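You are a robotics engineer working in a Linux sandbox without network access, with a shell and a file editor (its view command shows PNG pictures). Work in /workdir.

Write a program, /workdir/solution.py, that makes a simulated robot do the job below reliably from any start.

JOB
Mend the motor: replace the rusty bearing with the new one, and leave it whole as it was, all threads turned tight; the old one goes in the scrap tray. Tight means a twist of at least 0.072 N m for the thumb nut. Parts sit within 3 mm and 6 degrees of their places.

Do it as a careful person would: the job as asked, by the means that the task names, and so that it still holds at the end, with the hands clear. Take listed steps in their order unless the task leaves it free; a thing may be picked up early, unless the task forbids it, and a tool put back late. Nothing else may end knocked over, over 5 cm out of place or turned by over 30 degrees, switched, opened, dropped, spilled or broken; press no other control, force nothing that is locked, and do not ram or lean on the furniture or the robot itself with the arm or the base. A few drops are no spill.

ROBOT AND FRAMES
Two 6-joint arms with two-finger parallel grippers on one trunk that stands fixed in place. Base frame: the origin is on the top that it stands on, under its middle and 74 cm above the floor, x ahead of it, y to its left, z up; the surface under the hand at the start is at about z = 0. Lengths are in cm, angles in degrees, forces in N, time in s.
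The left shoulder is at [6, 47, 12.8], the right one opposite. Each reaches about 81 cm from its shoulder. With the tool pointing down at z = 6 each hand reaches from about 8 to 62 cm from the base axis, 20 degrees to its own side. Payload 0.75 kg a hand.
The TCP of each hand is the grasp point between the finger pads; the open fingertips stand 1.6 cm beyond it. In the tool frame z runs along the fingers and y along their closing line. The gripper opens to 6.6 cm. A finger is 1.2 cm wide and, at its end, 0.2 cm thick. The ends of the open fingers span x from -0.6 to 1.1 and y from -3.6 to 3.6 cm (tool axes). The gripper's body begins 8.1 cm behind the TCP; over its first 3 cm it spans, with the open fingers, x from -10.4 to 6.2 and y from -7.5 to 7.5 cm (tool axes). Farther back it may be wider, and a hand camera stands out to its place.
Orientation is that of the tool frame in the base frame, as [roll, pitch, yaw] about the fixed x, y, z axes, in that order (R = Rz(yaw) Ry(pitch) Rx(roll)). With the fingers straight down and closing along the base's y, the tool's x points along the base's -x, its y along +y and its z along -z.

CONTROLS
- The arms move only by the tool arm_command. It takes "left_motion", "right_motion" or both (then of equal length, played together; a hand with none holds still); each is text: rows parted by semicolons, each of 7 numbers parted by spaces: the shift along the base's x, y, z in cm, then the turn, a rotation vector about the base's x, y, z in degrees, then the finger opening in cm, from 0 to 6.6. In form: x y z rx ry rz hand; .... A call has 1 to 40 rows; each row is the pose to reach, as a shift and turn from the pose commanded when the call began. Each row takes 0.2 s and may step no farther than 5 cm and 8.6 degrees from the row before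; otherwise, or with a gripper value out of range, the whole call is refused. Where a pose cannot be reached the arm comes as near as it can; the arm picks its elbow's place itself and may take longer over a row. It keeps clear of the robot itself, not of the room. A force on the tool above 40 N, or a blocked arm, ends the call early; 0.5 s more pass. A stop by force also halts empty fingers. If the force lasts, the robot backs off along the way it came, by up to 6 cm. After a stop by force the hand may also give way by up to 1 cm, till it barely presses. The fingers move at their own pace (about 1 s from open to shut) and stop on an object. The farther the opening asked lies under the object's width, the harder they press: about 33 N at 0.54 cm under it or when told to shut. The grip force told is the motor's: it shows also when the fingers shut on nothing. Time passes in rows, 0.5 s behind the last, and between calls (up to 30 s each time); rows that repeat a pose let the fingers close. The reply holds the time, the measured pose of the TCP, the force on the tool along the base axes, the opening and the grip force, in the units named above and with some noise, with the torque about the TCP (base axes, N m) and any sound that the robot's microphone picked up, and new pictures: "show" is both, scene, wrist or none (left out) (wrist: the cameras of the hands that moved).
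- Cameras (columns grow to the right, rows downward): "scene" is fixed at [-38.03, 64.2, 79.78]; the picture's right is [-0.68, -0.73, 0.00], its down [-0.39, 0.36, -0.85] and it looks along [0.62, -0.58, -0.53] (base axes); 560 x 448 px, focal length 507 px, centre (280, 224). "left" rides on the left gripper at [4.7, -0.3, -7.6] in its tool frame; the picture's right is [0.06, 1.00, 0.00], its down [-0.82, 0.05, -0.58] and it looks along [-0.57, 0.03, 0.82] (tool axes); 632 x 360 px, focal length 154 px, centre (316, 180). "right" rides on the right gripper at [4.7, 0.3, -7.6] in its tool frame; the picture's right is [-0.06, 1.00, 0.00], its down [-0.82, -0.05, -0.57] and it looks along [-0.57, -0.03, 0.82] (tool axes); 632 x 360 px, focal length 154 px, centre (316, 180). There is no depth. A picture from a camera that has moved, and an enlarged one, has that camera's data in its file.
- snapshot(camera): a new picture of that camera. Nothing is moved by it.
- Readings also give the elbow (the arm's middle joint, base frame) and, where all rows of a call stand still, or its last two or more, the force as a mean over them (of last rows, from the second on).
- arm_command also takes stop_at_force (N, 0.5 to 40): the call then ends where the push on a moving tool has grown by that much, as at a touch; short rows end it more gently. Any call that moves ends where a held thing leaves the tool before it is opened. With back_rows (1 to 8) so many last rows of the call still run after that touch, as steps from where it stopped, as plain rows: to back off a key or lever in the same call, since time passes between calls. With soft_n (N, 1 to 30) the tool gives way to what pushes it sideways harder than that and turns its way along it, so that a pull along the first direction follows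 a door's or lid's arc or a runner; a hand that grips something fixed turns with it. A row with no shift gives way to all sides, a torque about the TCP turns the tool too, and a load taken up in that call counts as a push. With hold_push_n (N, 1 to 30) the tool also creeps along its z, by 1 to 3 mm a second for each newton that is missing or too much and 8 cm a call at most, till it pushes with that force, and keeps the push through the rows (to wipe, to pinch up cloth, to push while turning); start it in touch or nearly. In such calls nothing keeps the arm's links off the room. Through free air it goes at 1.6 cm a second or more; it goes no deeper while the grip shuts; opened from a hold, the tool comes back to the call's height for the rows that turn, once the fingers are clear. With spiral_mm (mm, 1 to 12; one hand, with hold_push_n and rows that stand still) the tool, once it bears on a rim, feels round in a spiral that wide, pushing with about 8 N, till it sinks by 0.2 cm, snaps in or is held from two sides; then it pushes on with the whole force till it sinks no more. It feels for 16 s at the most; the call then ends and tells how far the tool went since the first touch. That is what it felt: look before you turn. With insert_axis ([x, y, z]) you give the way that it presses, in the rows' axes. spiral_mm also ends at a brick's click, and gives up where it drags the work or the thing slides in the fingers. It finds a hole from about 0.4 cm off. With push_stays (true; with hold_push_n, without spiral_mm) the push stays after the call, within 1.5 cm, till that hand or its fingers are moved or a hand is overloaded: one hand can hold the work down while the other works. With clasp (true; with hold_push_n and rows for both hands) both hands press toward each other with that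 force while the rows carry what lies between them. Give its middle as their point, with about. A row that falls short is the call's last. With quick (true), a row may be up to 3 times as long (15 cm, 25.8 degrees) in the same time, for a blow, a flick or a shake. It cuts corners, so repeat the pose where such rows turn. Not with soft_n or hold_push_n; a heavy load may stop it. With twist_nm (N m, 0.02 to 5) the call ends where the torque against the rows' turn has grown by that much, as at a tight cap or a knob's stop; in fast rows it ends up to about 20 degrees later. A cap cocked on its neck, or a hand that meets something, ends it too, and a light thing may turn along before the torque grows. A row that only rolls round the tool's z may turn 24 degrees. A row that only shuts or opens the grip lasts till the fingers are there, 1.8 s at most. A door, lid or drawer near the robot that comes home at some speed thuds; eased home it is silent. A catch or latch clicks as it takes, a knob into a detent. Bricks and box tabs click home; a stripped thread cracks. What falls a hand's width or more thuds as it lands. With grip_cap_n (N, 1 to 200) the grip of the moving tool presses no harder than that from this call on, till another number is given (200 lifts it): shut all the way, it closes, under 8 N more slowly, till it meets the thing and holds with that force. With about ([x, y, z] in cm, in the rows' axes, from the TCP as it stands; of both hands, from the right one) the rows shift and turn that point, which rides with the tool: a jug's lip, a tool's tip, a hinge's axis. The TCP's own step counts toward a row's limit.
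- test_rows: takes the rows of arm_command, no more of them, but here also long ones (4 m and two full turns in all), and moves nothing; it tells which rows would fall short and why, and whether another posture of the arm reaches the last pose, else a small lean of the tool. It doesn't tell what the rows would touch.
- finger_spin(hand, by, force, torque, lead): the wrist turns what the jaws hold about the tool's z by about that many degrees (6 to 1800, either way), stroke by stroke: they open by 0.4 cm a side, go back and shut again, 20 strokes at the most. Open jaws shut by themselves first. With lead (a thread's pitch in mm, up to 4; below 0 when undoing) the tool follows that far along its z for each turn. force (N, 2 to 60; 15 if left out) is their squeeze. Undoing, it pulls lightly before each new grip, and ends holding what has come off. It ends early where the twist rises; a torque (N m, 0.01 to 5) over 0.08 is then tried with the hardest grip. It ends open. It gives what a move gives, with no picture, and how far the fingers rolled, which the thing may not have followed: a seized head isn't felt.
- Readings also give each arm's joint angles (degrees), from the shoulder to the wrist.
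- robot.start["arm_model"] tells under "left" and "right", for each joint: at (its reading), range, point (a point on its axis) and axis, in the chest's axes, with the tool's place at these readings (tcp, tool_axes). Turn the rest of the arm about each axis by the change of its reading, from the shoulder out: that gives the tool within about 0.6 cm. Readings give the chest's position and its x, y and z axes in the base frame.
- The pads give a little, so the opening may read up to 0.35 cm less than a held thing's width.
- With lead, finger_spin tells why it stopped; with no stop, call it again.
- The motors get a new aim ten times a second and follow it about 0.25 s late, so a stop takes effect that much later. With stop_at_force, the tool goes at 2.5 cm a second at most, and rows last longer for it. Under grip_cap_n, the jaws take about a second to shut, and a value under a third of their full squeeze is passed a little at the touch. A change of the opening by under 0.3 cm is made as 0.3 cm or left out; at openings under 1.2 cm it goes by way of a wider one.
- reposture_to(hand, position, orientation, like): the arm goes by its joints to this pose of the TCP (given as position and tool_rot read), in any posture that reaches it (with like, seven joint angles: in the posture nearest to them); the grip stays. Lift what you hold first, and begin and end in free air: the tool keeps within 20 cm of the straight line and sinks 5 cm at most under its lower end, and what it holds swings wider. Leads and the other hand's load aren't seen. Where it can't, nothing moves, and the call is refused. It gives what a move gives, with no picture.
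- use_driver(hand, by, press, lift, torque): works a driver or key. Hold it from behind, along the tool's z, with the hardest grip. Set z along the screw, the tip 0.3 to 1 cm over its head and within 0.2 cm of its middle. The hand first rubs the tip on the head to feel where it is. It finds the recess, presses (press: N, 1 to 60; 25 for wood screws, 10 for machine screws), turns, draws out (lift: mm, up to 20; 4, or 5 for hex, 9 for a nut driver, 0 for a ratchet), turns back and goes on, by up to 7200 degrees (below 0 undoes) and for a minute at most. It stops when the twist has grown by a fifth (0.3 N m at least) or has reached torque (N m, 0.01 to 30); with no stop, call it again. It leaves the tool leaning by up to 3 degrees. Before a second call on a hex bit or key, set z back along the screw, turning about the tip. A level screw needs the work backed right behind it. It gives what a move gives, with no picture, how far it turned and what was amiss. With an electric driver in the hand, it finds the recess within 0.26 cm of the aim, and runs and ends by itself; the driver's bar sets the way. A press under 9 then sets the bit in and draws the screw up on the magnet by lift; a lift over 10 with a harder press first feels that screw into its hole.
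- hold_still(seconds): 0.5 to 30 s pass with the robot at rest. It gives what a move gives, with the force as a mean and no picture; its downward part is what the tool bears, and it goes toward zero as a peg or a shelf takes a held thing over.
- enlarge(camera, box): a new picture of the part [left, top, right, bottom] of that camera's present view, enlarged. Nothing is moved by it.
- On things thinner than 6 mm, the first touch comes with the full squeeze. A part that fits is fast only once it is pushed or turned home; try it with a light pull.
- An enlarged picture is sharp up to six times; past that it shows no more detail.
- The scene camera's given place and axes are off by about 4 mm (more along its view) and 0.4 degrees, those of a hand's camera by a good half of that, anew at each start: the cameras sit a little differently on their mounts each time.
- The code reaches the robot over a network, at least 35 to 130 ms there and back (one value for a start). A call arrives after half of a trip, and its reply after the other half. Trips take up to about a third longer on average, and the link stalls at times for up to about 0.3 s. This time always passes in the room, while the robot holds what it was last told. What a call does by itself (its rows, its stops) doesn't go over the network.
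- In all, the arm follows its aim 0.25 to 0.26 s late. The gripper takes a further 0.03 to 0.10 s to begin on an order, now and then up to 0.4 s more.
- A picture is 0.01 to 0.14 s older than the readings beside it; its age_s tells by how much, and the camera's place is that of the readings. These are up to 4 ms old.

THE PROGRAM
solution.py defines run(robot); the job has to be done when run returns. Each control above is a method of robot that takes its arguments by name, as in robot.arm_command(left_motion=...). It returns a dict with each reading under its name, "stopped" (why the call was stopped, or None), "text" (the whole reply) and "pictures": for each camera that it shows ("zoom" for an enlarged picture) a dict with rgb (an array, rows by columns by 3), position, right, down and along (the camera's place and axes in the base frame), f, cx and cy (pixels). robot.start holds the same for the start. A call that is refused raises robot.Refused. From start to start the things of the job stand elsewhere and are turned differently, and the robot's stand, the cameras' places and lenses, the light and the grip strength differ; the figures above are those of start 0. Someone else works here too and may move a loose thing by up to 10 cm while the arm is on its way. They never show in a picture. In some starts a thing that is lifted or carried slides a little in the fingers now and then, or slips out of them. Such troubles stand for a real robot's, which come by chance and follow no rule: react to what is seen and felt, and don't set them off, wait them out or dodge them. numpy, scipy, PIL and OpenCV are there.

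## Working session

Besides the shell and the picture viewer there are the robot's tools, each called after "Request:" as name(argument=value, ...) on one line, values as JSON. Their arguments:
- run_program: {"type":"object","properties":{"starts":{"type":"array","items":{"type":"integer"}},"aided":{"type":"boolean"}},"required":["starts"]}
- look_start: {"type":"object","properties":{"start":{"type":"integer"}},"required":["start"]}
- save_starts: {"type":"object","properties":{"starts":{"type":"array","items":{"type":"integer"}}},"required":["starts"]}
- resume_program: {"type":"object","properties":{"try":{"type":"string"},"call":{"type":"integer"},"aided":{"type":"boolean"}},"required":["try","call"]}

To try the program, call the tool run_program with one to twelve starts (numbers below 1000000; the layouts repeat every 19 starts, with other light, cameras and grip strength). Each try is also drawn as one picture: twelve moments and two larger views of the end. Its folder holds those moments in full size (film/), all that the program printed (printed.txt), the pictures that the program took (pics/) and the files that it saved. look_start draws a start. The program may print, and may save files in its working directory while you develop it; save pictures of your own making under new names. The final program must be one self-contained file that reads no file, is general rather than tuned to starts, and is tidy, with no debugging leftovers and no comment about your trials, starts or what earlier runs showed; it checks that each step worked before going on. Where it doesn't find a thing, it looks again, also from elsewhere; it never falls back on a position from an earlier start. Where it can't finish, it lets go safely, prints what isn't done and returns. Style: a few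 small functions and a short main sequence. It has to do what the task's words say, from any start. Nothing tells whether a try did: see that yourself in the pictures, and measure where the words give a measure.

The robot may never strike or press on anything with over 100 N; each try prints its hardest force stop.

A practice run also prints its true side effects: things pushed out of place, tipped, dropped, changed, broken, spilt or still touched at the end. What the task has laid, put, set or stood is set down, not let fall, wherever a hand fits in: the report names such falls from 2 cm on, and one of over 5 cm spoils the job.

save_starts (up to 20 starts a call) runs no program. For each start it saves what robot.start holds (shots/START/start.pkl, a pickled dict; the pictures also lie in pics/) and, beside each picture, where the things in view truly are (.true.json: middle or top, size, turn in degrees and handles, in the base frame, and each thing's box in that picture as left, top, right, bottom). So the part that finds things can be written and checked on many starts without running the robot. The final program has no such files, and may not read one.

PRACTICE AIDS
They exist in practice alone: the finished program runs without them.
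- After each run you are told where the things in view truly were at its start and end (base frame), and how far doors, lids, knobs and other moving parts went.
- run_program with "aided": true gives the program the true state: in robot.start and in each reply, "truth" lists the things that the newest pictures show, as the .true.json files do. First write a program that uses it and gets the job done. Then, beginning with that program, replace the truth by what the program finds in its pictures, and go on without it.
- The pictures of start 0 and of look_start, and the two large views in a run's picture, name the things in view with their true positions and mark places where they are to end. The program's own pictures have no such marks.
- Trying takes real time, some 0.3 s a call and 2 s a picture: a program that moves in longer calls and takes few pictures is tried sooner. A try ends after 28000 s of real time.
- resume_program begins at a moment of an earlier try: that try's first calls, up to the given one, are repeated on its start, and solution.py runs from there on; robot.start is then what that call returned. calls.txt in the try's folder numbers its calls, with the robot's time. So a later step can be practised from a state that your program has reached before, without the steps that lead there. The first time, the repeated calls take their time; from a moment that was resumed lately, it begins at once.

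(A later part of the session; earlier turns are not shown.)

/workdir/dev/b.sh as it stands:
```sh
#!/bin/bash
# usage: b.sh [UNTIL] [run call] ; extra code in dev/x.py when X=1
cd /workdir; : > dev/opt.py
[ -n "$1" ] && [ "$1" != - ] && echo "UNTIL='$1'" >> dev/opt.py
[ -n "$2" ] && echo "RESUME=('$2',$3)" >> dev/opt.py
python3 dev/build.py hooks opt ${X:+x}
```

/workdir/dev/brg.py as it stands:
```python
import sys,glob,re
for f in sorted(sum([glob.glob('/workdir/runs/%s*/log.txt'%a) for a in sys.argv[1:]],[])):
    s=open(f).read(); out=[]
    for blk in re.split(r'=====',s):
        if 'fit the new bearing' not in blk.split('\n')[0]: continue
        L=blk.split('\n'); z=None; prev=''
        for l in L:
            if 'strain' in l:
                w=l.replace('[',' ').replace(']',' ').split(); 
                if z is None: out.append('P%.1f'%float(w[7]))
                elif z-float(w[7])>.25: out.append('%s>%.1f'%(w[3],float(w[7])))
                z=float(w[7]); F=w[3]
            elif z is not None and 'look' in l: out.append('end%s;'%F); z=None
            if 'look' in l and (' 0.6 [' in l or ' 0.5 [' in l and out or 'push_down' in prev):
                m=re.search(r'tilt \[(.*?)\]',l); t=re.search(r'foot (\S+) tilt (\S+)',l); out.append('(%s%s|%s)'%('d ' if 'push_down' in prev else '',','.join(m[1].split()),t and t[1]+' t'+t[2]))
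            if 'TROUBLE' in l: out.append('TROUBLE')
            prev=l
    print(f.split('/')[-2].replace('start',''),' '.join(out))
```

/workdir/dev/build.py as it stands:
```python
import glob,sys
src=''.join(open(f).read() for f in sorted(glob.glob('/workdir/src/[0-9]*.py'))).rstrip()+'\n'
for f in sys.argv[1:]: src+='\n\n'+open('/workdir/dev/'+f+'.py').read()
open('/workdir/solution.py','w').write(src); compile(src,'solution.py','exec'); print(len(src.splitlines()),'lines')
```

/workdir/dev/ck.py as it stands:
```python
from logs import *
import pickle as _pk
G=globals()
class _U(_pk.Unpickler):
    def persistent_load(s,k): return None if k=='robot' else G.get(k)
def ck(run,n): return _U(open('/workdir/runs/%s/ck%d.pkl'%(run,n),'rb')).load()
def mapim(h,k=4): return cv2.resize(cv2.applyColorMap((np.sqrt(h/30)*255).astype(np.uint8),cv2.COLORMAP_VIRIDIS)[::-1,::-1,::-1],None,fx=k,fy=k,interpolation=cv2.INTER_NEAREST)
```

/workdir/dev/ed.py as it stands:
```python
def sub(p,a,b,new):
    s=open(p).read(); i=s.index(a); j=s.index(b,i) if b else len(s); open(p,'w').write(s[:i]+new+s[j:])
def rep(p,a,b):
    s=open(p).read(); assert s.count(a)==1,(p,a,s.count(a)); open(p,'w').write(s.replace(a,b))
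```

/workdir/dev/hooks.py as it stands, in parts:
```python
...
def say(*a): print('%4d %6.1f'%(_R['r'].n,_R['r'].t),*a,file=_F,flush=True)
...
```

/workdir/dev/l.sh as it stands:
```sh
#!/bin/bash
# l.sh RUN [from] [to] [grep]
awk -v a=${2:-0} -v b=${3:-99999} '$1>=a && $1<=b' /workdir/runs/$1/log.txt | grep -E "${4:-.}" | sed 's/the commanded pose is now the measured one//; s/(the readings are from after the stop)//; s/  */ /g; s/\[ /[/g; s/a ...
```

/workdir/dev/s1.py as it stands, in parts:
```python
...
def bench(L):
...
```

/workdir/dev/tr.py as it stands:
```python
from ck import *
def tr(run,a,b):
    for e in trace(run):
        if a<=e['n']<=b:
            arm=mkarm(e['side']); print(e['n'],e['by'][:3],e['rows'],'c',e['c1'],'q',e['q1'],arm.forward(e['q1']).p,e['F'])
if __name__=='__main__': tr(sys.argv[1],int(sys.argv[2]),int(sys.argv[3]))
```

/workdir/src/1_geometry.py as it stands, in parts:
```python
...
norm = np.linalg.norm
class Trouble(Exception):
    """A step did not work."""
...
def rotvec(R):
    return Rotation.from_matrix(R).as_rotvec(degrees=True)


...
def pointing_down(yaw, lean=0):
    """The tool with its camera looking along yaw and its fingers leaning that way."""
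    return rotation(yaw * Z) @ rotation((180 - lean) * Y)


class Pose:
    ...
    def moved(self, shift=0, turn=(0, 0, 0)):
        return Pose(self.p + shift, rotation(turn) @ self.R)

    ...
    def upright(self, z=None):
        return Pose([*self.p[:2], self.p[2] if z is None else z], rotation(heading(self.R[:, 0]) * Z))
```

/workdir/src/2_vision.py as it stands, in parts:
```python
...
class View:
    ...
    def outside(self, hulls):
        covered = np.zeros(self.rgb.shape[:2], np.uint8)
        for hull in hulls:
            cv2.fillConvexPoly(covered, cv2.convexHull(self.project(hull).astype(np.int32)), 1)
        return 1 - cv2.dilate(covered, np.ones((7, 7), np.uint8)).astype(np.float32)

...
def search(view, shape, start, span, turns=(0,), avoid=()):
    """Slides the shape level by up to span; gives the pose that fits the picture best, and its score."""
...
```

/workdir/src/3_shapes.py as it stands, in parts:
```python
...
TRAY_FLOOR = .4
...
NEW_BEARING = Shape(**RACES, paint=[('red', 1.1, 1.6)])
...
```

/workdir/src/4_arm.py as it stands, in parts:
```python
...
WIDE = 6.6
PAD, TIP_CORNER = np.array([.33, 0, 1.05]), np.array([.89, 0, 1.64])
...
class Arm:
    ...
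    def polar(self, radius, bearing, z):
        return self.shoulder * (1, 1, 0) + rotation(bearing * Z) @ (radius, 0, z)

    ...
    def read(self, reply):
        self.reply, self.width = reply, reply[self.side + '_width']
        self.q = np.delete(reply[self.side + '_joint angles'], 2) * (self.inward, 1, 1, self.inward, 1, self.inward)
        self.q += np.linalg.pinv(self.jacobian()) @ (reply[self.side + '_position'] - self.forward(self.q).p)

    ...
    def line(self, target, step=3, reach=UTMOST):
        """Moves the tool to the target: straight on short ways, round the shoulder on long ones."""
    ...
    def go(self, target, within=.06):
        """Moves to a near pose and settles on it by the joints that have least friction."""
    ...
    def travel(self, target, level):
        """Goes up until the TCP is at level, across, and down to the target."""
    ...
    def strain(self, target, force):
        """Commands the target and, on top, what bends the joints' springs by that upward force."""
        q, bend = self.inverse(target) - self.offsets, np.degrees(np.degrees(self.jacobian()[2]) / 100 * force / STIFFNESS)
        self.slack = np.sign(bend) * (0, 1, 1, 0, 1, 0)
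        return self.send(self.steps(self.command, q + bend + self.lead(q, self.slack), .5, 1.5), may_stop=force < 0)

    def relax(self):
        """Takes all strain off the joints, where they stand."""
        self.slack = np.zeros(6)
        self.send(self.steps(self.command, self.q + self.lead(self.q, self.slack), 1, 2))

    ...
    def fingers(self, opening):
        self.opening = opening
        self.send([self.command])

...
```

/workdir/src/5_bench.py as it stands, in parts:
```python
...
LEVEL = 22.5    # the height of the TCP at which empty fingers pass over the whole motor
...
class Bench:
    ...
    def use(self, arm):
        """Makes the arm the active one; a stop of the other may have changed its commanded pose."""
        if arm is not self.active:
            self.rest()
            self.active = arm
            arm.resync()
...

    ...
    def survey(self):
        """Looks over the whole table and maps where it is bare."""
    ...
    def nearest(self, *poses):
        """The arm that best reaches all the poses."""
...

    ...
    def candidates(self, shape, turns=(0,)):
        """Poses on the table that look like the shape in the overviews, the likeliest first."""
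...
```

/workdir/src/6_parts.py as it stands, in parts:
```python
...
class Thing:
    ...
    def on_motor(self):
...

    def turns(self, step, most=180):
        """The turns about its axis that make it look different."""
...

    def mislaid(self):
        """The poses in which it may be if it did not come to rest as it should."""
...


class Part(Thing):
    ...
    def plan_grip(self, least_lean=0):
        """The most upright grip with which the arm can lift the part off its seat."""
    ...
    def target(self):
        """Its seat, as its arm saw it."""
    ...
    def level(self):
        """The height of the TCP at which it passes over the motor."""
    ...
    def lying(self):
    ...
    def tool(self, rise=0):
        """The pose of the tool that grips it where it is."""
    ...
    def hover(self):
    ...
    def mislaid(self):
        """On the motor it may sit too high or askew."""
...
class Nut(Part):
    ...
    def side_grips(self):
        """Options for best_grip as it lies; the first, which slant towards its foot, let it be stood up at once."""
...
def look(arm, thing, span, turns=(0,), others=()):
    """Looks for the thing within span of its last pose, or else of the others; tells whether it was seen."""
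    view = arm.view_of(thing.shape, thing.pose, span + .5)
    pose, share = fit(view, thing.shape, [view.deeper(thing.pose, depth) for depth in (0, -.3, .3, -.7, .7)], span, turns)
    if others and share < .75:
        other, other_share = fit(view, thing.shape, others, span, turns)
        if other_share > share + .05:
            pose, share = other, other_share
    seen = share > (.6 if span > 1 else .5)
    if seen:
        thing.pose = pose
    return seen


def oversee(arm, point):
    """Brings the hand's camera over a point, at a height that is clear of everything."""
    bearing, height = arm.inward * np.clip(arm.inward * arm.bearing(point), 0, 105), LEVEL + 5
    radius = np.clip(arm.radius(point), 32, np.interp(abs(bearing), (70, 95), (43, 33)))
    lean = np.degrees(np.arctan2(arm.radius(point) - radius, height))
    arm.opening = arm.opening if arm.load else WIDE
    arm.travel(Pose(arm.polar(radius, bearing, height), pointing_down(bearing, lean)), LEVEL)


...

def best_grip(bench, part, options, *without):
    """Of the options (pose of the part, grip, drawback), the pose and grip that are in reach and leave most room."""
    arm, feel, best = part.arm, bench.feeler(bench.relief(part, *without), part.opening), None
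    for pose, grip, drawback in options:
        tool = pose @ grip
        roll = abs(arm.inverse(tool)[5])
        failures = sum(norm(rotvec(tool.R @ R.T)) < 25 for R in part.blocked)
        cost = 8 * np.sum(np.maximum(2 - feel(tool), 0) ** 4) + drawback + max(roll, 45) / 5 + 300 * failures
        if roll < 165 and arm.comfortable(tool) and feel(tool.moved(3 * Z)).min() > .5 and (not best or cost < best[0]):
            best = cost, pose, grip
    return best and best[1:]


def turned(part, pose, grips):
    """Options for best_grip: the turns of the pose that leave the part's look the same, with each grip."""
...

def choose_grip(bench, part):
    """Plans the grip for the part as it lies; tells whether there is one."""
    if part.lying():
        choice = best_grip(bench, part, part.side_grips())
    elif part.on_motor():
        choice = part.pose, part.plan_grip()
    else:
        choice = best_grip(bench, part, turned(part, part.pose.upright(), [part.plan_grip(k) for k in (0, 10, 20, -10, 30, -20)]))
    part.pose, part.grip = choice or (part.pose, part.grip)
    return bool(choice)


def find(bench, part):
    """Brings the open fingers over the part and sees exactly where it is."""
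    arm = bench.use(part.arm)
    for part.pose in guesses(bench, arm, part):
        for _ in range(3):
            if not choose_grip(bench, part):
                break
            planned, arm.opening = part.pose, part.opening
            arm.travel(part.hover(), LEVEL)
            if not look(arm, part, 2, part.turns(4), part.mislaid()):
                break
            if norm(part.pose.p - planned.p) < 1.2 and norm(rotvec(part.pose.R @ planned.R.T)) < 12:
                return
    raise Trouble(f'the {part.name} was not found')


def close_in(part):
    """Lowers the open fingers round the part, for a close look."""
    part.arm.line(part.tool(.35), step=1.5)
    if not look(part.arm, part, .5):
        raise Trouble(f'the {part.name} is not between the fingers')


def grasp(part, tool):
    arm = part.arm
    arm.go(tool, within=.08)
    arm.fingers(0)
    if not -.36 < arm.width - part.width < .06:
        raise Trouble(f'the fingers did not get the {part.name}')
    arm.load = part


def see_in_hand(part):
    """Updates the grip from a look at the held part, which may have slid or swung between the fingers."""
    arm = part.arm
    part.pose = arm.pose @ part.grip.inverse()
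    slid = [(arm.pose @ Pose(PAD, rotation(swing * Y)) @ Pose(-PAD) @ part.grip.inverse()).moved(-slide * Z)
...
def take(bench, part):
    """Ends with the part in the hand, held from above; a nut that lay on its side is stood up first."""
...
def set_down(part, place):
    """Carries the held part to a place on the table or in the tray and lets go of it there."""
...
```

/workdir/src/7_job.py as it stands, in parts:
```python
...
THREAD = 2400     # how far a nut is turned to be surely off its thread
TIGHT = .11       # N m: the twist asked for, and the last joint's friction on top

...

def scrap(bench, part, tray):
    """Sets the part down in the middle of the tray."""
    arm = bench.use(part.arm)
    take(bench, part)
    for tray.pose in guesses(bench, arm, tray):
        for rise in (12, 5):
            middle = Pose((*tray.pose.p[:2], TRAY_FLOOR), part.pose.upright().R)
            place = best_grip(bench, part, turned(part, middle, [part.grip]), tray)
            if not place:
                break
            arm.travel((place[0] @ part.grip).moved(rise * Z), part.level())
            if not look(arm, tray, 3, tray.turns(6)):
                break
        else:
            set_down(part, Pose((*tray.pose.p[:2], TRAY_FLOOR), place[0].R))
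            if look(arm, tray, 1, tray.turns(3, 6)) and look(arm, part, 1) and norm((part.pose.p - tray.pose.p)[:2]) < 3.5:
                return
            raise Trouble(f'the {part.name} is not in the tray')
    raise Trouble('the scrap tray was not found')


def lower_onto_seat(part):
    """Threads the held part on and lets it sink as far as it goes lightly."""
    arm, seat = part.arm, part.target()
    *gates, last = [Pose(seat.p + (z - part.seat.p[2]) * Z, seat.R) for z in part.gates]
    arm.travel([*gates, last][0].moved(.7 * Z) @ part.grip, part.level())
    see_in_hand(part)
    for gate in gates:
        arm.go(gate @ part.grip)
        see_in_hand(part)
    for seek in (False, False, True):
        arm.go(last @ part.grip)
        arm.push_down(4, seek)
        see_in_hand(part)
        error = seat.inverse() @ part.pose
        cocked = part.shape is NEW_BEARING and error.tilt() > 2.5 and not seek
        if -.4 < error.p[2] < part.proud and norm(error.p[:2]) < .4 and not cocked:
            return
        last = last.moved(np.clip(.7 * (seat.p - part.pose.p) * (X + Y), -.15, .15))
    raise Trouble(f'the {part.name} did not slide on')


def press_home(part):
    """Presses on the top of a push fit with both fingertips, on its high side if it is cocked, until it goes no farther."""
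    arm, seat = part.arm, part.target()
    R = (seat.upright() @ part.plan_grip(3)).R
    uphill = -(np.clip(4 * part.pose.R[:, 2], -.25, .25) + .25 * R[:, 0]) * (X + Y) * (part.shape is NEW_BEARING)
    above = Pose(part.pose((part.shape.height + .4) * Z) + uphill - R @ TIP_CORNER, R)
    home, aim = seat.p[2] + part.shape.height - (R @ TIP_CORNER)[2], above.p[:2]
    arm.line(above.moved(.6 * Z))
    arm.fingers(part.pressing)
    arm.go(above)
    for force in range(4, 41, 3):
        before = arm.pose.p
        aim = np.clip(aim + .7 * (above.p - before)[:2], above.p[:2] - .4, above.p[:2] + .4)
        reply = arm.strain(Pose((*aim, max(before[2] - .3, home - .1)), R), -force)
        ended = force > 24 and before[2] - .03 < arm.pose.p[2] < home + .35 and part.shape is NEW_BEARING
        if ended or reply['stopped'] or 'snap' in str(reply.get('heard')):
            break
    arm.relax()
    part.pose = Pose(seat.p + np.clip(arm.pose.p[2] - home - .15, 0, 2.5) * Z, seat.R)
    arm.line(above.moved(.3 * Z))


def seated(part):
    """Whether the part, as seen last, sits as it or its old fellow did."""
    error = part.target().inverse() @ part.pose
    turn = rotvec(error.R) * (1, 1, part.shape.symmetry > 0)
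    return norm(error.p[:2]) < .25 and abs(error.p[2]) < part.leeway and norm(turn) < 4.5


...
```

```bash
cd /workdir/dev; python3 tr.py 050_start49 494 520 | cut -c1-200; sed -n '505,514p' ../runs/050_start49/calls.txt; cd ..; dev/l.sh 050_start49 513 545
```

```text
495 ['follow', '_f', 'line'] 2 c [71.96 28.39 52.26 -3.04 97.67  0.69] q [71.94 28.78 53.21 -3.08 97.42  0.9 ] [22.38 -0.2  20.47] [-4.9, -15.5, -7.0]
496 ['fingers', '_f', 'line'] 1 c [71.96 28.39 52.26 -3.04 97.67  0.69] q [72.04 28.83 53.07 -3.08 97.51  0.9 ] [22.3  -0.16 20.5 ] [-4.0, -13.6, -6.3]
497 ['fingers', '_f', 'line'] 1 c [71.96 28.39 52.26 -3.04 97.67  0.69] q [72.04 28.82 53.1  -3.08 97.49  0.9 ] [22.3  -0.16 20.49] [-1.9, -8.5, -3.4]
500 ['relax', 'recover', 'persist'] 1 c [72.04 27.78 52.75 -3.08 97.49  0.9 ] q [72.08 28.85 53.03 -3.11 97.7   0.9 ] [22.26 -0.2  20.5 ] [-1.1, -5.2, -1.4]
501 ['follow', '_f', 'line'] 1 c [ 72.04  29.65  47.23  -3.08 101.88   0.91] q [ 72.06  30.04  48.17  -3.08 101.74   0.9 ] [22.26 -0.18 21.98] [-6.1, -16.2, -8.5]
502 ['follow', '_f', 'line'] 2 c [71.86 26.11 60.45 -3.22 89.85  1.35] q [72.06 28.83 60.15 -3.21 90.14  1.1 ] [22.46  0.21 16.81] [4.8, 15.9, 3.6]
504 ['follow', '_f', 'line'] 2 c [71.78 25.22 66.   -2.92 85.13  0.97] q [72.   27.88 65.7  -3.1  85.52  1.3 ] [22.34 -0.21 14.72] [3.6, 16.1, 3.1]
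506 ['follow', '_f', 'go'] 1 c [71.78 25.22 66.91 -2.92 83.88  0.97] q [71.87 27.77 66.39 -2.81 84.41  1.2 ] [22.38 -0.1  14.45] [4.6, 14.9, 2.7]
507 ['roll', 'new', 'take_hold'] 7 c [ 71.78  25.22  66.91  -2.92  83.88 160.  ] q [ 71.79  27.52  67.3   -2.8   83.49 159.3 ] [22.43 -0.16 14.2 ] [3.8, 10.6, 0.8]
508 ['follow', '_f', 'go'] 1 c [ 71.99  25.22  67.47  -2.92  83.13 160.  ] q [ 71.79  27.51  67.3   -2.8   83.39 159.9 ] [22.44 -0.13 14.2 ] [3.9, 10.6, 1.5]
509 ['follow', '_f', 'go'] 1 c [ 72.08  25.22  68.02  -2.92  82.46 160.  ] q [ 71.93  27.57  67.62  -2.79  82.89 160.  ] [22.34 -0.04 13.99] [4.7, 12.9, 2.8]
510 ['fingers', 'grasp', 'new'] 1 c [ 72.08  25.22  68.02  -2.92  82.46 160.  ] q [ 71.98  27.58  67.61  -2.91  82.76 160.1 ] [22.35  0.01 13.99] [5.1, 12.0, 4.0]
513 ['roll', 'new', 'stroke'] 14 c [73.4  27.21 68.1  -1.4  82.89 50.8 ] q [73.42 27.23 68.08 -1.39 82.96 50.8 ] [20.59  0.3  14.02] [2.7, 7.1, 4.5]
514 ['relax', 'recover', 'persist'] 2 c [73.42 26.19 67.73 -1.39 82.96 50.8 ] q [73.41 27.25 68.1  -1.4  83.08 50.8 ] [20.58  0.25 13.99] [-0.9, -3.4, -1.0]
515 ['follow', '_f', 'line'] 3 c [73.42 28.19 50.25 -1.31 99.18 51.44] q [73.37 28.24 51.8  -1.31 98.58 51.  ] [20.59  0.27 21.64] [-5.5, -15.8, -7.5]
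516 ['follow', '_f', 'line'] 8 c [ 71.9   28.91  47.73  -3.27 100.47   1.31] q [ 72.13  29.31  48.5   -3.29 100.49   1.7 ] [22.35  0.04 22.45] [-5.6, -17.1, -8.5]
517 ['follow', '_f', 'line'] 2 c [71.72 26.11 59.78 -2.95 90.51  0.77] q [71.89 28.72 59.44 -3.1  90.84  0.7 ] [22.56  0.16 17.27] [4.3, 16.9, 4.1]
519 ['follow', '_f', 'line'] 2 c [72.02 25.26 65.81 -3.07 85.36  1.52] q [71.83 27.62 65.9  -3.09 85.49  1.  ] [22.45 -0.33 14.84] [5.6, 15.7, 2.3]
505 667.1 s enlarge
506 668.2 s arm_command
507 670.2 s arm_command
508 671.0 s arm_command
509 671.8 s arm_command
510 673.0 s arm_command
511 675.0 s arm_command
512 676.1 s hold_still
513 677.0 s reposture_to
514 678.0 s arm_command
 513 677.0 roll -160 51 [20.44 0.21 14.21] F [-1.2 -1.3 4.1] w0.00 Tz -0.01 -0.01
 513 677.0 TROUBLE the fingers slipped off the third
 518 682.4 look third r 2 [22.24 -0.32 12.18] tilt [-0.5 -0.8] yaw -0.0 0.82/1.00 rel [0.37 0.07 5.15] w2.99 true [22.3, -0.7] foot 12.1 tilt 0 yaw -137.0
 520 683.8 look third r 0.5 [22.23 -0.22 12.18] tilt [-0.7 -1.9] yaw -0.0 0.86/1.00 rel [-0.17 0.1 2.79] w2.99 true [22.3, -0.7] foot 12.1 tilt 0 yaw -137.0
 526 692.9 roll -160 -159 [22.21 -0.23 14.15] F [-0.1 0.2 3.7] w1.51 Tz -0.02 -0.02
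 531 702.8 roll -160 -160 [22.2 -0.24 14.15] F [1.5 1.9 0.9] w1.54 Tz -0.02 -0.02
 537 708.3 look third r 2 [22.24 -0.25 12.2 ] tilt [-0.7 -1.9] yaw -0.0 0.86/1.00 rel [-0.04 0.03 5.34] w3.04 true [22.3, -0.6] foot 12.1 tilt 0 yaw 142.0
 539 709.6 look third r 0.5 [22.21 -0.19 12.22] tilt [-0.6 -2. ] yaw -0.0 0.81/1.00 rel [0.26 -0.05 3.21] w3.04 true [22.3, -0.6] foot 12.1 tilt 0 yaw 142.0
 543 713.0 look third r 0.4 [22.21 -0.42 13.79] tilt [0.1 0.6] yaw -0.2 0.84/1.00 rel [-0.05 -0.01 2.48] w1.51 true [22.3, -0.9] foot 13.8 tilt 0 yaw 143.0
 543 713.0 park third [12.5 -9.5 0. ]
```

```bash
cd /workdir; cat > /tmp/e.py <<'EOF'
exec(open('dev/ed.py').read())
p='src/6_parts.py'
sub(p,"def oversee(","def best_grip(",'''def oversee(bench, point):
    """Brings a hand's camera over a point, at a height that is clear of everything; gives that arm."""
    arm = bench.use(next((arm for arm in bench.arms if arm.load), bench.nearest(Pose(point))))
    bearing, height = arm.inward * np.clip(arm.inward * arm.bearing(point), 0, 105), LEVEL + 5
    radius = np.clip(arm.radius(point), 32, np.interp(abs(bearing), (70, 95), (43, 33)))
    lean = np.clip(np.degrees(np.arctan2(arm.radius(point) - radius, height)), -10, 25)
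    arm.opening = arm.opening if arm.load else WIDE
    arm.travel(Pose(arm.polar(radius, bearing, height), pointing_down(bearing, lean)), LEVEL)
    return arm


def rough_places(bench, thing):
    """Poses that look like the thing from afar, each with how far off it may be: near its last place, then anywhere."""
    last, tried, colour = thing.pose.upright(0), [], thing.shape.afar[0][0]
    others = [other.pose(other.shape.rims) for other in bench.things.values() if other is not thing]
    view = oversee(bench, last.p).view()
    view.colours[colour] *= view.outside(others)
    for _ in range(2):
        pose, _ = search(view, thing.shape, last, 15, thing.turns(8), tried)
        tried.append(pose.p)
        yield pose, 2.5
    yield last, 9
    bench.survey()
    for view in bench.views:
        view.colours[colour] *= view.outside(others)
    yield from product(bench.candidates(thing.shape, thing.turns(8))[:4], [2.5])


def guesses(bench, thing):
    """Sets the thing's pose to where it may be: its last place, then others where it shows from above."""
    last = thing.pose
    yield
    thing.pose = last
    for place, span in rough_places(bench, thing):
        arm, thing.pose = oversee(bench, place.p), place
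        if look(arm, thing, span, thing.turns(4), thing.mislaid()):
            yield
        thing.pose = last


''')
sub(p,"def choose_grip(","def close_in(",'''def choose_grip(bench, part):
    """Plans the grip for the part as it lies, if need be with the other arm; tells whether there is one."""
    own = part.arm
    for part.arm in sorted(bench.arms, key=lambda arm: arm is not own):
        with suppress(Trouble):
            if part.lying():
                part.pose, part.grip = best_grip(bench, part, part.side_grips())
            elif part.on_motor():
                part.grip = part.plan_grip()
            else:
                grips = [part.plan_grip(lean) for lean in (0, 10, 20, -10, 30, -20)]
                part.pose, part.grip = best_grip(bench, part, turned(part, part.pose.upright(), grips))
            return True
    part.arm = own
    return False


def find(bench, part):
    """Brings the open fingers over the part and sees exactly where it is."""
    for _ in guesses(bench, part):
        for _ in range(3):
            if not choose_grip(bench, part):
                break
            arm, planned = bench.use(part.arm), part.pose
            arm.opening = part.opening
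            arm.travel(part.hover(), LEVEL)
            if not look(arm, part, 2, part.turns(4), part.mislaid()):
                break
            if norm(part.pose.p - planned.p) < 1.2 and norm(rotvec(part.pose.R @ planned.R.T)) < 12:
                return
    raise Trouble(f'the {part.name} was not found')


''')
rep(p,"""    return best and best[1:]
""","""    if not best:
        raise Trouble(f'the hand has no room at the {part.name}')
    return best[1:]
""")
rep(p,'''    arm = part.arm
    try:
        find(bench, part)
        close_in(part)
        if part.on_motor():
            part.seats_seen.setdefault(arm, part.pose)
        grasp(part, part.tool())
    except Trouble:
        part.blocked.append(arm.pose.R)
        raise
    start, rest, part.blocked = arm.pose, part.pose.p[2], []
''','''    try:
        find(bench, part)
        close_in(part)
        if part.on_motor():
            part.seats_seen.setdefault(part.arm, part.pose)
        grasp(part, part.tool())
    except Trouble:
        part.blocked.append(part.arm.pose.R)
        raise
    arm, start, rest, part.blocked = part.arm, part.arm.pose, part.pose.p[2], []
''')
rep(p,"    seen = share > (.6 if span > 1 else .5)\n","    seen = share > (.6 if span > 1 else .5) and pose.p[2] > -1.5\n")
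p='src/7_job.py'
sub(p,"def scrap(","def lower_onto_seat(",'''def scrap(bench, part, tray):
    """Sets the part down in the middle of the tray."""
    def middle():
        return Pose((*tray.pose.p[:2], TRAY_FLOOR), part.pose.upright().R)

    def approach(rise):
        part.pose, _ = best_grip(bench, part, turned(part, middle(), [part.grip]), tray)
        part.arm.travel(part.tool(rise), part.level())
        return look(part.arm, tray, 3, tray.turns(6))

    take(bench, part)
    if not any(approach(12) and approach(5) for _ in guesses(bench, tray)):
        raise Trouble('the scrap tray was not found')
    set_down(part, middle())
    seen = look(part.arm, tray, 1, tray.turns(3, 6)) and look(part.arm, part, 1)
    if not seen or norm(part.pose.p - middle().p) > 3.5:
        raise Trouble(f'the {part.name} is not in the tray')


''')
rep(p,"+ .25 * R[:, 0])","+ OUTWARD * R[:, 0])")
rep(p,"TIGHT = .11 ","OUTWARD = .25\nTIGHT = .11 ")
EOF
python3 /tmp/e.py; cat > dev/x.py <<'EOF'
_rng=np.random.default_rng(int(_os.getcwd().split('start')[-1])); _put=put_on
def put_on(bench,part):
    global OUTWARD
    for OUTWARD in _rng.permutation([.25,.5,.75,1.0]):
        say('===== fit the new bearing',OUTWARD); _put(bench,part)
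EOF
sed -i "s/        L=blk.split('\\\\n'); z=None; prev=''/        L=blk.split('\\\\n'); z=None; prev=''; out.append('\\\\n   '+L[0].split()[-1]) if L[0][-1].isdigit() else 0/" dev/brg.py; X=1 dev/b.sh 11
```

```text
1460 lines
```

Request:
run_program(starts=[20,36,39,41,49,52,35,26], aided=true)

```text
start 20: the program ran to its end; ended at 905 s after 773 calls; force stops 4, the hardest at 41 N; side effects: none; picture: runs/051_start20/film.png
truly, at the start (base frame, cm): new bearing middle [26.3, -12.2, 0.8], turned -168.0 degrees; fan wheel middle [30.0, 4.0, 14.8], turned -90.0 degrees; thumb nut middle [27.3, -0.7, 12.5], turned -90.0 degrees; fan cowl middle [30.0, 4.0, 14.3], turned -90.0 degrees; scrap tray top [37.4, -21.8, 0.4], turned -65.0 degrees; scrap tray middle [37.4, -21.8, 1.4], turned -65.0 degrees; leaflet middle [53.3, 12.6, 13.3], turned -88.0 degrees
truly, at the end (base frame, cm): new bearing middle [30.0, 4.0, 12.2], turned -179.0 degrees; end shield middle [31.9, 50.0, 1.5], turned -22.0 degrees; fan wheel middle [6.4, 21.1, 1.1], turned -120.0 degrees; thumb nut middle [-3.6, 16.8, 0.9], turned -114.0 degrees; thumb nut middle [39.2, 40.2, 0.9], turned -10.0 degrees; thumb nut middle [14.5, -5.8, 0.9], turned -54.0 degrees; fan collar middle [13.4, 12.9, 0.6], turned -107.0 degrees; fan cowl middle [29.6, 25.3, 5.1], turned -75.0 degrees; rusty bearing middle [37.9, -22.2, 1.2], turned -92.0 degrees; scrap tray top [38.0, -22.1, 0.4], turned -65.0 degrees; leaflet middle [53.3, 12.6, 13.3], turned -88.0 degrees; scrap tray middle [38.0, -22.1, 1.4], turned -65.0 degrees
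finished fit the new bearing 773 905.2
[]

start 36: the program ran to its end; ended at 990 s after 785 calls; force stops 5, the hardest at 40 N; side effects: none; picture: runs/051_start36/film.png
truly, at the start (base frame, cm): new bearing middle [27.0, -14.9, 0.8], turned 36.0 degrees; fan wheel middle [25.0, 4.0, 14.8], turned -90.0 degrees; thumb nut middle [22.3, 8.7, 12.5], turned -90.0 degrees; fan cowl middle [25.0, 4.0, 14.3], turned -90.0 degrees; scrap tray top [35.1, -33.5, 0.4], turned -60.0 degrees; leaflet middle [44.6, 9.0, 13.3], turned -89.0 degrees; scrap tray middle [35.1, -33.5, 1.4], turned -60.0 degrees
truly, at the end (base frame, cm): new bearing middle [25.0, 4.0, 12.2], turned 33.0 degrees; end shield middle [-4.0, 23.4, 1.5], turned -136.0 degrees; fan wheel middle [23.7, 23.3, 1.1], turned -75.0 degrees; thumb nut middle [13.0, 22.5, 0.9], turned -63.0 degrees; thumb nut middle [5.1, 17.6, 0.9], turned -86.0 degrees; fan collar middle [11.0, 15.9, 0.6], turned -104.0 degrees; fan cowl middle [32.4, 45.5, 5.1], turned -27.0 degrees; rusty bearing middle [35.4, -33.6, 1.2], turned -105.0 degrees; scrap tray top [35.2, -33.5, 0.4], turned -60.0 degrees; leaflet middle [44.6, 9.0, 13.3], turned -89.0 degrees; scrap tray middle [35.2, -33.5, 1.4], turned -60.0 degrees
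finished fit the new bearing 785 989.8
['441 row 8 (left hand): the held thing left the t']

start 39: the program ran to its end; ended at 875 s after 761 calls; force stops 3, the hardest at 40 N; side effects: none; picture: runs/051_start39/film.png
truly, at the start (base frame, cm): new bearing middle [26.3, -12.2, 0.8], turned -168.0 degrees; fan wheel middle [30.0, 4.0, 14.8], turned -90.0 degrees; fan cowl middle [30.0, 4.0, 14.3], turned -90.0 degrees; scrap tray top [37.4, -21.8, 0.4], turned -65.0 degrees; scrap tray middle [37.4, -21.8, 1.4], turned -65.0 degrees; leaflet middle [53.3, 12.6, 13.3], turned -88.0 degrees
truly, at the end (base frame, cm): new bearing middle [30.0, 4.0, 12.2], turned -178.0 degrees; end shield middle [49.3, 46.3, 1.5], turned -32.0 degrees; fan wheel middle [11.1, 22.6, 1.1], turned -109.0 degrees; thumb nut middle [1.9, 18.5, 0.9], turned -99.0 degrees; thumb nut middle [37.6, 40.7, 0.9], turned -5.0 degrees; thumb nut middle [15.2, -6.7, 0.9], turned -47.0 degrees; fan collar middle [13.2, 12.6, 0.6], turned -108.0 degrees; fan cowl middle [28.6, 26.1, 5.1], turned -73.0 degrees; leaflet middle [53.3, 12.6, 13.3], turned -88.0 degrees; scrap tray middle [36.8, -21.6, 1.4], turned -65.0 degrees
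finished fit the new bearing 761 874.7
[]

start 41: the program ran to its end; ended at 921 s after 774 calls; force stops 4, the hardest at 40 N; side effects: none; picture: runs/051_start41/film.png
truly, at the start (base frame, cm): new bearing middle [24.8, -10.1, 0.8], turned -172.0 degrees; fan wheel middle [30.0, 4.0, 14.8], turned -90.0 degrees; thumb nut middle [35.4, 4.0, 12.5], turned -90.0 degrees; thumb nut middle [27.3, -0.7, 12.5], turned -90.0 degrees; fan cowl middle [30.0, 4.0, 14.3], turned -90.0 degrees; scrap tray top [36.6, -18.0, 0.4], turned 171.0 degrees; scrap tray middle [36.6, -18.0, 1.4], turned 171.0 degrees; leaflet middle [56.2, 11.5, 13.3], turned -92.0 degrees
truly, at the end (base frame, cm): new bearing middle [30.0, 4.0, 12.2], turned -180.0 degrees; end shield middle [30.5, 46.1, 1.5], turned -34.0 degrees; fan wheel middle [7.5, 21.7, 1.1], turned -116.0 degrees; thumb nut middle [9.3, 10.7, 0.9], turned -85.0 degrees; thumb nut middle [41.6, 40.3, 0.9], turned -19.0 degrees; thumb nut middle [16.3, -8.9, 0.9], turned -45.0 degrees; fan collar middle [15.0, 14.0, 0.6], turned -103.0 degrees; fan cowl middle [30.0, 27.7, 5.1], turned -68.0 degrees; rusty bearing middle [36.9, -18.0, 1.2], turned -90.0 degrees; scrap tray top [36.6, -18.0, 0.4], turned 171.0 degrees; scrap tray middle [36.6, -18.0, 1.4], turned 171.0 degrees; leaflet middle [56.2, 11.5, 13.3], turned -92.0 degrees
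finished fit the new bearing 774 920.5
[]

start 49: the program ran to its end; ended at 941 s after 787 calls; force stops 6, the hardest at 45 N; side effects: none; picture: runs/051_start49/film.png
truly, at the start (base frame, cm): new bearing middle [23.8, -13.4, 0.8], turned -116.0 degrees; fan wheel middle [25.0, 4.0, 14.8], turned -90.0 degrees; thumb nut middle [22.3, 8.7, 12.5], turned -90.0 degrees; thumb nut middle [22.3, -0.7, 12.5], turned -90.0 degrees; fan cowl middle [25.0, 4.0, 14.3], turned -90.0 degrees; scrap tray top [-0.2, -16.7, 0.4], turned 14.0 degrees; leaflet middle [48.5, 3.0, 13.3], turned -84.0 degrees; scrap tray middle [-0.2, -16.7, 1.4], turned 14.0 degrees
truly, at the end (base frame, cm): new bearing middle [25.0, 4.0, 12.2], turned -121.0 degrees; end shield middle [-4.0, 15.8, 1.5], turned -132.0 degrees; fan wheel middle [17.5, 23.8, 1.1], turned -87.0 degrees; thumb nut middle [27.4, 19.9, 0.9], turned -50.0 degrees; thumb nut middle [7.1, 19.4, 0.9], turned -79.0 degrees; thumb nut middle [12.6, -10.2, 0.9], turned -53.0 degrees; fan collar middle [11.1, 14.9, 0.6], turned -105.0 degrees; fan cowl middle [29.6, 35.7, 5.1], turned -50.0 degrees; rusty bearing middle [-0.3, -16.6, 1.2], turned -90.0 degrees; scrap tray top [-0.2, -16.7, 0.4], turned 14.0 degrees; leaflet middle [48.5, 3.0, 13.3], turned -84.0 degrees; scrap tray middle [-0.2, -16.7, 1.4], turned 14.0 degrees
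finished fit the new bearing 787 940.5
[]

start 52: the program ran to its end; ended at 869 s after 748 calls; force stops 4, the hardest at 40 N; side effects: none; picture: runs/051_start52/film.png
truly, at the start (base frame, cm): new bearing middle [31.7, -12.0, 0.8], turned 36.0 degrees; fan wheel middle [30.0, 4.0, 14.8], turned -90.0 degrees; thumb nut middle [27.3, -0.7, 12.5], turned -90.0 degrees; fan cowl middle [30.0, 4.0, 14.3], turned -90.0 degrees; scrap tray top [21.3, -20.6, 0.4], turned -82.0 degrees; scrap tray middle [21.3, -20.6, 1.4], turned -82.0 degrees; leaflet middle [53.8, 7.3, 13.3], turned -89.0 degrees
truly, at the end (base frame, cm): new bearing middle [30.0, 4.0, 12.2], turned 30.0 degrees; end shield middle [43.1, 39.9, 1.5], turned -43.0 degrees; fan wheel middle [5.3, 18.0, 1.1], turned -121.0 degrees; thumb nut middle [12.6, 9.8, 0.9], turned -94.0 degrees; thumb nut middle [14.2, 22.9, 0.9], turned -68.0 degrees; thumb nut middle [15.8, -6.3, 0.9], turned -58.0 degrees; fan collar middle [15.7, 16.0, 0.6], turned -102.0 degrees; fan cowl middle [30.6, 26.1, 5.1], turned -69.0 degrees; rusty bearing middle [21.6, -20.2, 1.2], turned -90.0 degrees; scrap tray top [21.4, -20.6, 0.4], turned -82.0 degrees; leaflet middle [53.8, 7.3, 13.3], turned -89.0 degrees; scrap tray middle [21.4, -20.6, 1.4], turned -82.0 degrees
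finished fit the new bearing 748 868.8
[]

start 35: the program ran to its end; ended at 877 s after 749 calls; force stops 4, the hardest at 40 N; side effects: none; picture: runs/051_start35/film.png
truly, at the start (base frame, cm): new bearing middle [36.1, -9.1, 0.8], turned -20.0 degrees; fan wheel middle [30.0, 4.0, 14.8], turned -90.0 degrees; thumb nut middle [27.3, -0.7, 12.5], turned -90.0 degrees; fan cowl middle [30.0, 4.0, 14.3], turned -90.0 degrees; scrap tray top [15.0, -9.9, 0.4], turned 16.0 degrees; scrap tray middle [15.0, -9.9, 1.4], turned 16.0 degrees; leaflet middle [52.2, 6.7, 13.3], turned -92.0 degrees
truly, at the end (base frame, cm): new bearing middle [30.0, 4.0, 12.2], turned -22.0 degrees; end shield middle [32.2, 44.9, 1.5], turned -34.0 degrees; fan wheel middle [6.6, 21.7, 1.1], turned -121.0 degrees; thumb nut middle [9.5, 10.9, 0.9], turned -99.0 degrees; thumb nut middle [41.3, 37.1, 0.9], turned -14.0 degrees; thumb nut middle [30.9, -14.3, 0.9], turned -77.0 degrees; fan collar middle [14.3, 14.7, 0.6], turned -85.0 degrees; fan cowl middle [28.0, 27.3, 5.1], turned -76.0 degrees; rusty bearing middle [15.0, -10.0, 1.2], turned -90.0 degrees; scrap tray top [15.1, -9.9, 0.4], turned 16.0 degrees; leaflet middle [52.2, 6.7, 13.3], turned -92.0 degrees; scrap tray middle [15.1, -9.9, 1.4], turned 16.0 degrees
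finished fit the new bearing 749 877.0
[]

start 26: the program ran to its end; ended at 1377 s after 1321 calls; force stops 15, the hardest at 47 N; side effects: none; picture: runs/051_start26/film.png
truly, at the start (base frame, cm): new bearing middle [22.4, 17.5, 0.8], turned -71.0 degrees; fan wheel middle [20.0, 4.0, 14.8], turned -90.0 degrees; fan cowl middle [20.0, 4.0, 14.3], turned -90.0 degrees; scrap tray top [25.9, -15.0, 0.4], turned 114.0 degrees; leaflet middle [46.6, 7.2, 13.3], turned -90.0 degrees
truly, at the end (base frame, cm): new bearing middle [20.0, 4.0, 13.8], turned -61.0 degrees; end shield middle [45.7, 46.1, 1.5], turned -18.0 degrees; fan wheel middle [27.1, 32.4, 1.1], turned -52.0 degrees; thumb nut middle [36.8, 36.9, 0.9], turned -11.0 degrees; thumb nut middle [32.3, 41.6, 0.9], turned 0.0 degrees; thumb nut middle [9.2, -11.4, 0.9], turned -43.0 degrees; fan collar middle [19.5, 23.8, 0.6], turned -76.0 degrees; fan cowl middle [-3.2, 20.1, 5.1], turned -126.0 degrees; rusty bearing middle [25.8, -14.6, 1.2], turned -91.0 degrees; scrap tray top [25.9, -15.0, 0.4], turned 114.0 degrees; scrap tray middle [25.9, -15.0, 1.4], turned 114.0 degrees; leaflet middle [46.6, 7.2, 13.3], turned -90.0 degrees
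GAVE UP in fit the new bearing the new bearing is not home
['615 the new bearing is not home', '775 the new bearing is not home', '886 the new bearing is not home', '1091 the new bearing is not home', '1315 the new bearing is not home']
```

```bash
cd /workdir; python3 dev/brg.py 051 | sed -E 's/\(d [^)]*\) //g; s/ t[0-9]+\)/)/g' | cut -c1-260
```

```text
051_20 
   0.25 (-0.1,-0.4|0.0) (-1.,-2.1|13.4) P17.0 -22>15.1 end-25; (-0.,-0.9|11.4) 
   0.5 (0.1,-0.9|11.4) P14.2 end8; (-1.1,-1.6|13.5) P17.0 -22>15.7 -25>15.1 end-25; (-0.1,-0.7|11.4) 
   1.0 (-0.1,-0.7|11.4) P13.7 end8; (-1.2,-2.|13.5) P16.8 -13>16.5 -22>15.1 end-25; (-0.,-0.3|11.4) 
   0.75 (0.,-0.3|11.4) P13.8 end8; (-0.1,-0.8|13.2) P16.9 -22>15.8 -25>15.1 end-28; (0.,-0.5|11.4)
051_26 
   0.75 (-0.6,0.5|0.0) (-0.7,1.5|13.4) P16.8 end-19; (3.,-7.7|12.9) P16.6 end-31; (2.8,-6.9|12.9) P16.6 end-40; (2.8,-4.3|12.8) TROUBLE 
   0.25 (2.8,-4.3|12.8) P15.4 end8; (-1.2,1.8|13.2) P16.6 -22>15.8 -25>15.1 end-28; (0.4,1.3|11.4) 
   1.0 (0.5,1.3|11.4) P13.5 end8; (-1.,0.4|13.1) P16.7 end-25; (2.1,-4.5|12.9) P16.5 end-34; (2.,-4.|12.9) P16.5 end-40; (1.8,-3.|12.8) TROUBLE 
   1.0 (1.7,-3.1|12.8) P15.5 end8; (-0.5,0.1|13.5) P16.7 end-31; (3.1,-7.|12.9) P16.6 end-40; (2.6,-5.8|12.9) P16.5 end-25; (2.2,-5.3|12.9) TROUBLE 
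   0.25 (2.2,-5.4|12.9) P15.5 end8; (-1.,1.6|13.3) P16.7 -25>15.4 -28>14.9 end-31; (0.1,0.9|11.4) 
   1.0 (0.1,0.9|11.4) P13.4 end8; (0.6,-2.3|13.0) P16.6 end-31; (2.,-3.8|12.9) P16.5 end-40; (1.8,-2.6|12.8) P16.4 end-40; (1.5,-2.1|12.7) TROUBLE 
   0.75 (1.5,-2.3|12.7) P15.1 end8; (-0.9,1.5|13.5) P16.9 -7>16.6 -25>15.1 end-28; (0.4,0.6|11.4) 
   0.5 (0.4,0.6|11.4) P13.3 end8; (-0.3,-0.3|13.3) P16.6 -22>15.7 -25>15.1 end-28; (0.5,0.8|11.4) 
   1.0 (0.5,0.8|11.4) P13.7 end8; (-1.,1.2|13.3) P16.7 end-22; (2.4,-6.5|12.9) P16.6 end-40; (2.6,-4.5|12.9) P16.5 end-37; (2.1,-4.1|12.9) TROUBLE
051_35 
   0.5 (-0.,-0.5|0.0) (-0.6,-1.4|13.5) P16.9 -7>16.5 -19>15.6 -22>15.0 end-25; (-0.3,-0.8|11.4) 
   0.75 (-0.2,-0.8|11.4) P13.6 end8; (-0.7,-1.4|13.3) P16.9 -7>16.6 -19>15.3 -22>15.0 end-25; (-0.3,-0.8|11.4) 
   1.0 (-0.3,-0.8|11.4) P13.8 end8; (-1.,-2.|13.5) P16.8 -19>15.6 -22>15.0 end-25; (-0.3,-0.5|11.4) 
   0.25 (-0.4,-0.5|11.4) P13.7 end8; (-0.8,-1.8|13.5) P16.7 -25>15.0 end-28; (-0.3,-0.8|11.4)
051_36 
   0.25 (0.3,-0.6|0.0) (-0.3,-1.6|13.5) P17.1 -19>16.2 -25>15.2 end-28; (0.8,-1.6|11.4) 
   0.5 (0.9,-1.4|11.4) P13.8 end8; (-0.2,-1.8|13.5) P17.1 -28>15.2 end-31; (0.9,-1.5|11.4) 
   1.0 (0.9,-1.5|11.4) P13.5 end8; (-0.1,-1.7|13.5) P17.1 end-31; (3.5,5.5|12.9) P16.8 -22>16.2 -25>15.6 -28>15.2 end-28; (1.,-1.1|11.4) 
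   0.75 (1.,-1.1|11.4) P14.3 end8; (0.,-2.|13.5) P17.1 -25>15.4 end-28; (1.2,-0.7|11.4)
051_39 
   0.75 (-0.4,-0.2|0.0) (-1.5,-1.7|13.5) P17.1 -7>16.8 -16>16.3 -22>15.1 end-25; (-0.3,-0.6|11.4) 
   1.0 (-0.3,-0.6|11.4) P13.7 end8; (2.3,2.5|13.3) P16.9 -19>16.2 -22>15.4 -25>15.1 end-25; (0.5,0.4|11.4) 
   0.25 (0.5,0.4|11.4) P13.6 end8; (-0.9,-1.9|13.4) P17.0 -22>15.8 -25>15.1 end-28; (-0.1,-0.9|11.4) 
   0.5 (-0.1,-1.|11.4) P13.6 end8; (-0.1,-0.1|13.4) P16.9 -22>15.4 -25>15.1 end-28; (-0.3,-0.7|11.4)
051_41 
   0.25 (-0.,-0.4|0.0) (-0.7,-1.2|13.5) P16.9 -10>16.6 -13>16.3 -19>15.5 -22>15.2 end-25; (-0.3,-0.7|11.4) 
   0.5 (-0.3,-0.8|11.4) P14.1 end8; (-1.,-1.8|13.3) P16.9 -13>16.2 -19>15.7 -22>15.1 end-25; (-0.3,-0.7|11.4) 
   0.75 (-0.3,-0.7|11.4) P14.1 end8; (-0.8,-1.9|13.5) P16.9 -10>16.6 -19>15.5 -22>15.2 end-25; (0.1,-0.2|11.4) 
   1.0 (0.2,-0.2|11.4) P14.0 end8; (-0.3,-1.1|13.5) P16.9 -25>15.4 end-28; (-0.2,-0.7|11.4)
051_49 
   0.75 (0.1,-0.4|0.0) (-0.7,-1.7|13.5) P17.2 -7>16.8 -22>15.6 -25>15.0 end-28; (0.1,-0.6|11.4) 
   1.0 (0.2,-0.6|11.4) P13.7 end8; (-0.4,-1.|13.5) P16.9 end-19; (3.5,7.|12.9) P16.7 -22>16.1 -25>15.6 -28>15.0 end-31; (0.9,0.7|11.4) 
   0.5 (0.8,0.7|11.4) P13.8 end8; (-0.6,-2.|13.5) P16.8 -22>16.1 -25>15.1 end-28; (0.8,-0.8|11.4) 
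   0.25 (0.8,-0.9|11.4) P14.1 end8; (-1.1,-3.9|13.4) P17.1 -7>16.7 end-40; (-0.1,-4.|12.7) P16.5 -25>15.9 -28>15.1 end-31; (0.6,-1.2|11.4)
051_52 
   0.75 (-0.4,-0.2|0.0) (-0.8,-1.5|13.5) P16.8 -19>15.8 -22>15.1 end-25; (-0.4,-0.4|11.4) 
   0.5 (-0.4,-0.4|11.4) P13.7 end8; (-0.5,-1.|13.5) P17.1 -7>16.8 -10>16.5 -22>15.9 -25>15.0 end-28; (-0.3,-0.5|11.4) 
   0.25 (-0.3,-0.5|11.4) P13.9 end8; (-0.3,-1.2|13.5) P16.9 -7>16.6 -28>15.0 end-31; (-0.8,-1.5|11.4) 
   1.0 (-0.7,-1.6|11.4) P13.8 end8; (-0.3,-0.1|13.3) P16.8 -19>15.9 -22>15.6 -25>15.0 end-28; (0.2,0.8|11.4)
```

```bash
cd /workdir; cat > /tmp/e.py <<'EOF'
exec(open('dev/ed.py').read())
p='src/7_job.py'
rep(p,"OUTWARD = .25\n","")
sub(p,"def press_home(","def seated(",'''def pressing_point(part, R):
    """The middle of the part's top; on a bearing, which cocks easily, towards its high side and the fingertips' middle."""
    aside = np.clip(6 * part.pose.R[:, 2], -.7, .7) + .4 * R[:, 0]
    return part.pose(part.shape.height * Z) - aside * (X + Y) * (part.shape is NEW_BEARING)


def press_home(part):
    """Presses on a push fit with both fingertips, ever harder, until it snaps in or goes no farther."""
    arm, seat, force = part.arm, part.target(), 4
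    R = (seat.upright() @ part.plan_grip(3)).R
    above = Pose(pressing_point(part, R) + .4 * Z - R @ TIP_CORNER, R)
    home, aim = seat.p[2] + part.shape.height - (R @ TIP_CORNER)[2], above.p[:2]
    arm.line(above.moved(.6 * Z))
    arm.fingers(part.pressing)
    arm.go(above)
    while force < 41:
        before = arm.pose.p
        aim = np.clip(aim + .7 * (above.p - before)[:2], above.p[:2] - .4, above.p[:2] + .4)
        reply = arm.strain(Pose((*aim, max(before[2] - .3, home - .1)), R), -force)
        sunk = before[2] - arm.pose.p[2]
        ended = part.shape is NEW_BEARING and force > 21 and sunk < .03 and arm.pose.p[2] < home + .35
        if ended or reply['stopped'] or 'snap' in str(reply.get('heard')):
            break
        force += 3 * (sunk < .3)
    arm.relax()
    part.pose = Pose(seat.p + np.clip(arm.pose.p[2] - home - .15, 0, 2.5) * Z, seat.R)
    arm.line(above.moved(.3 * Z))


''')
EOF
python3 /tmp/e.py; python3 dev/build.py
```

```text
1365 lines
```

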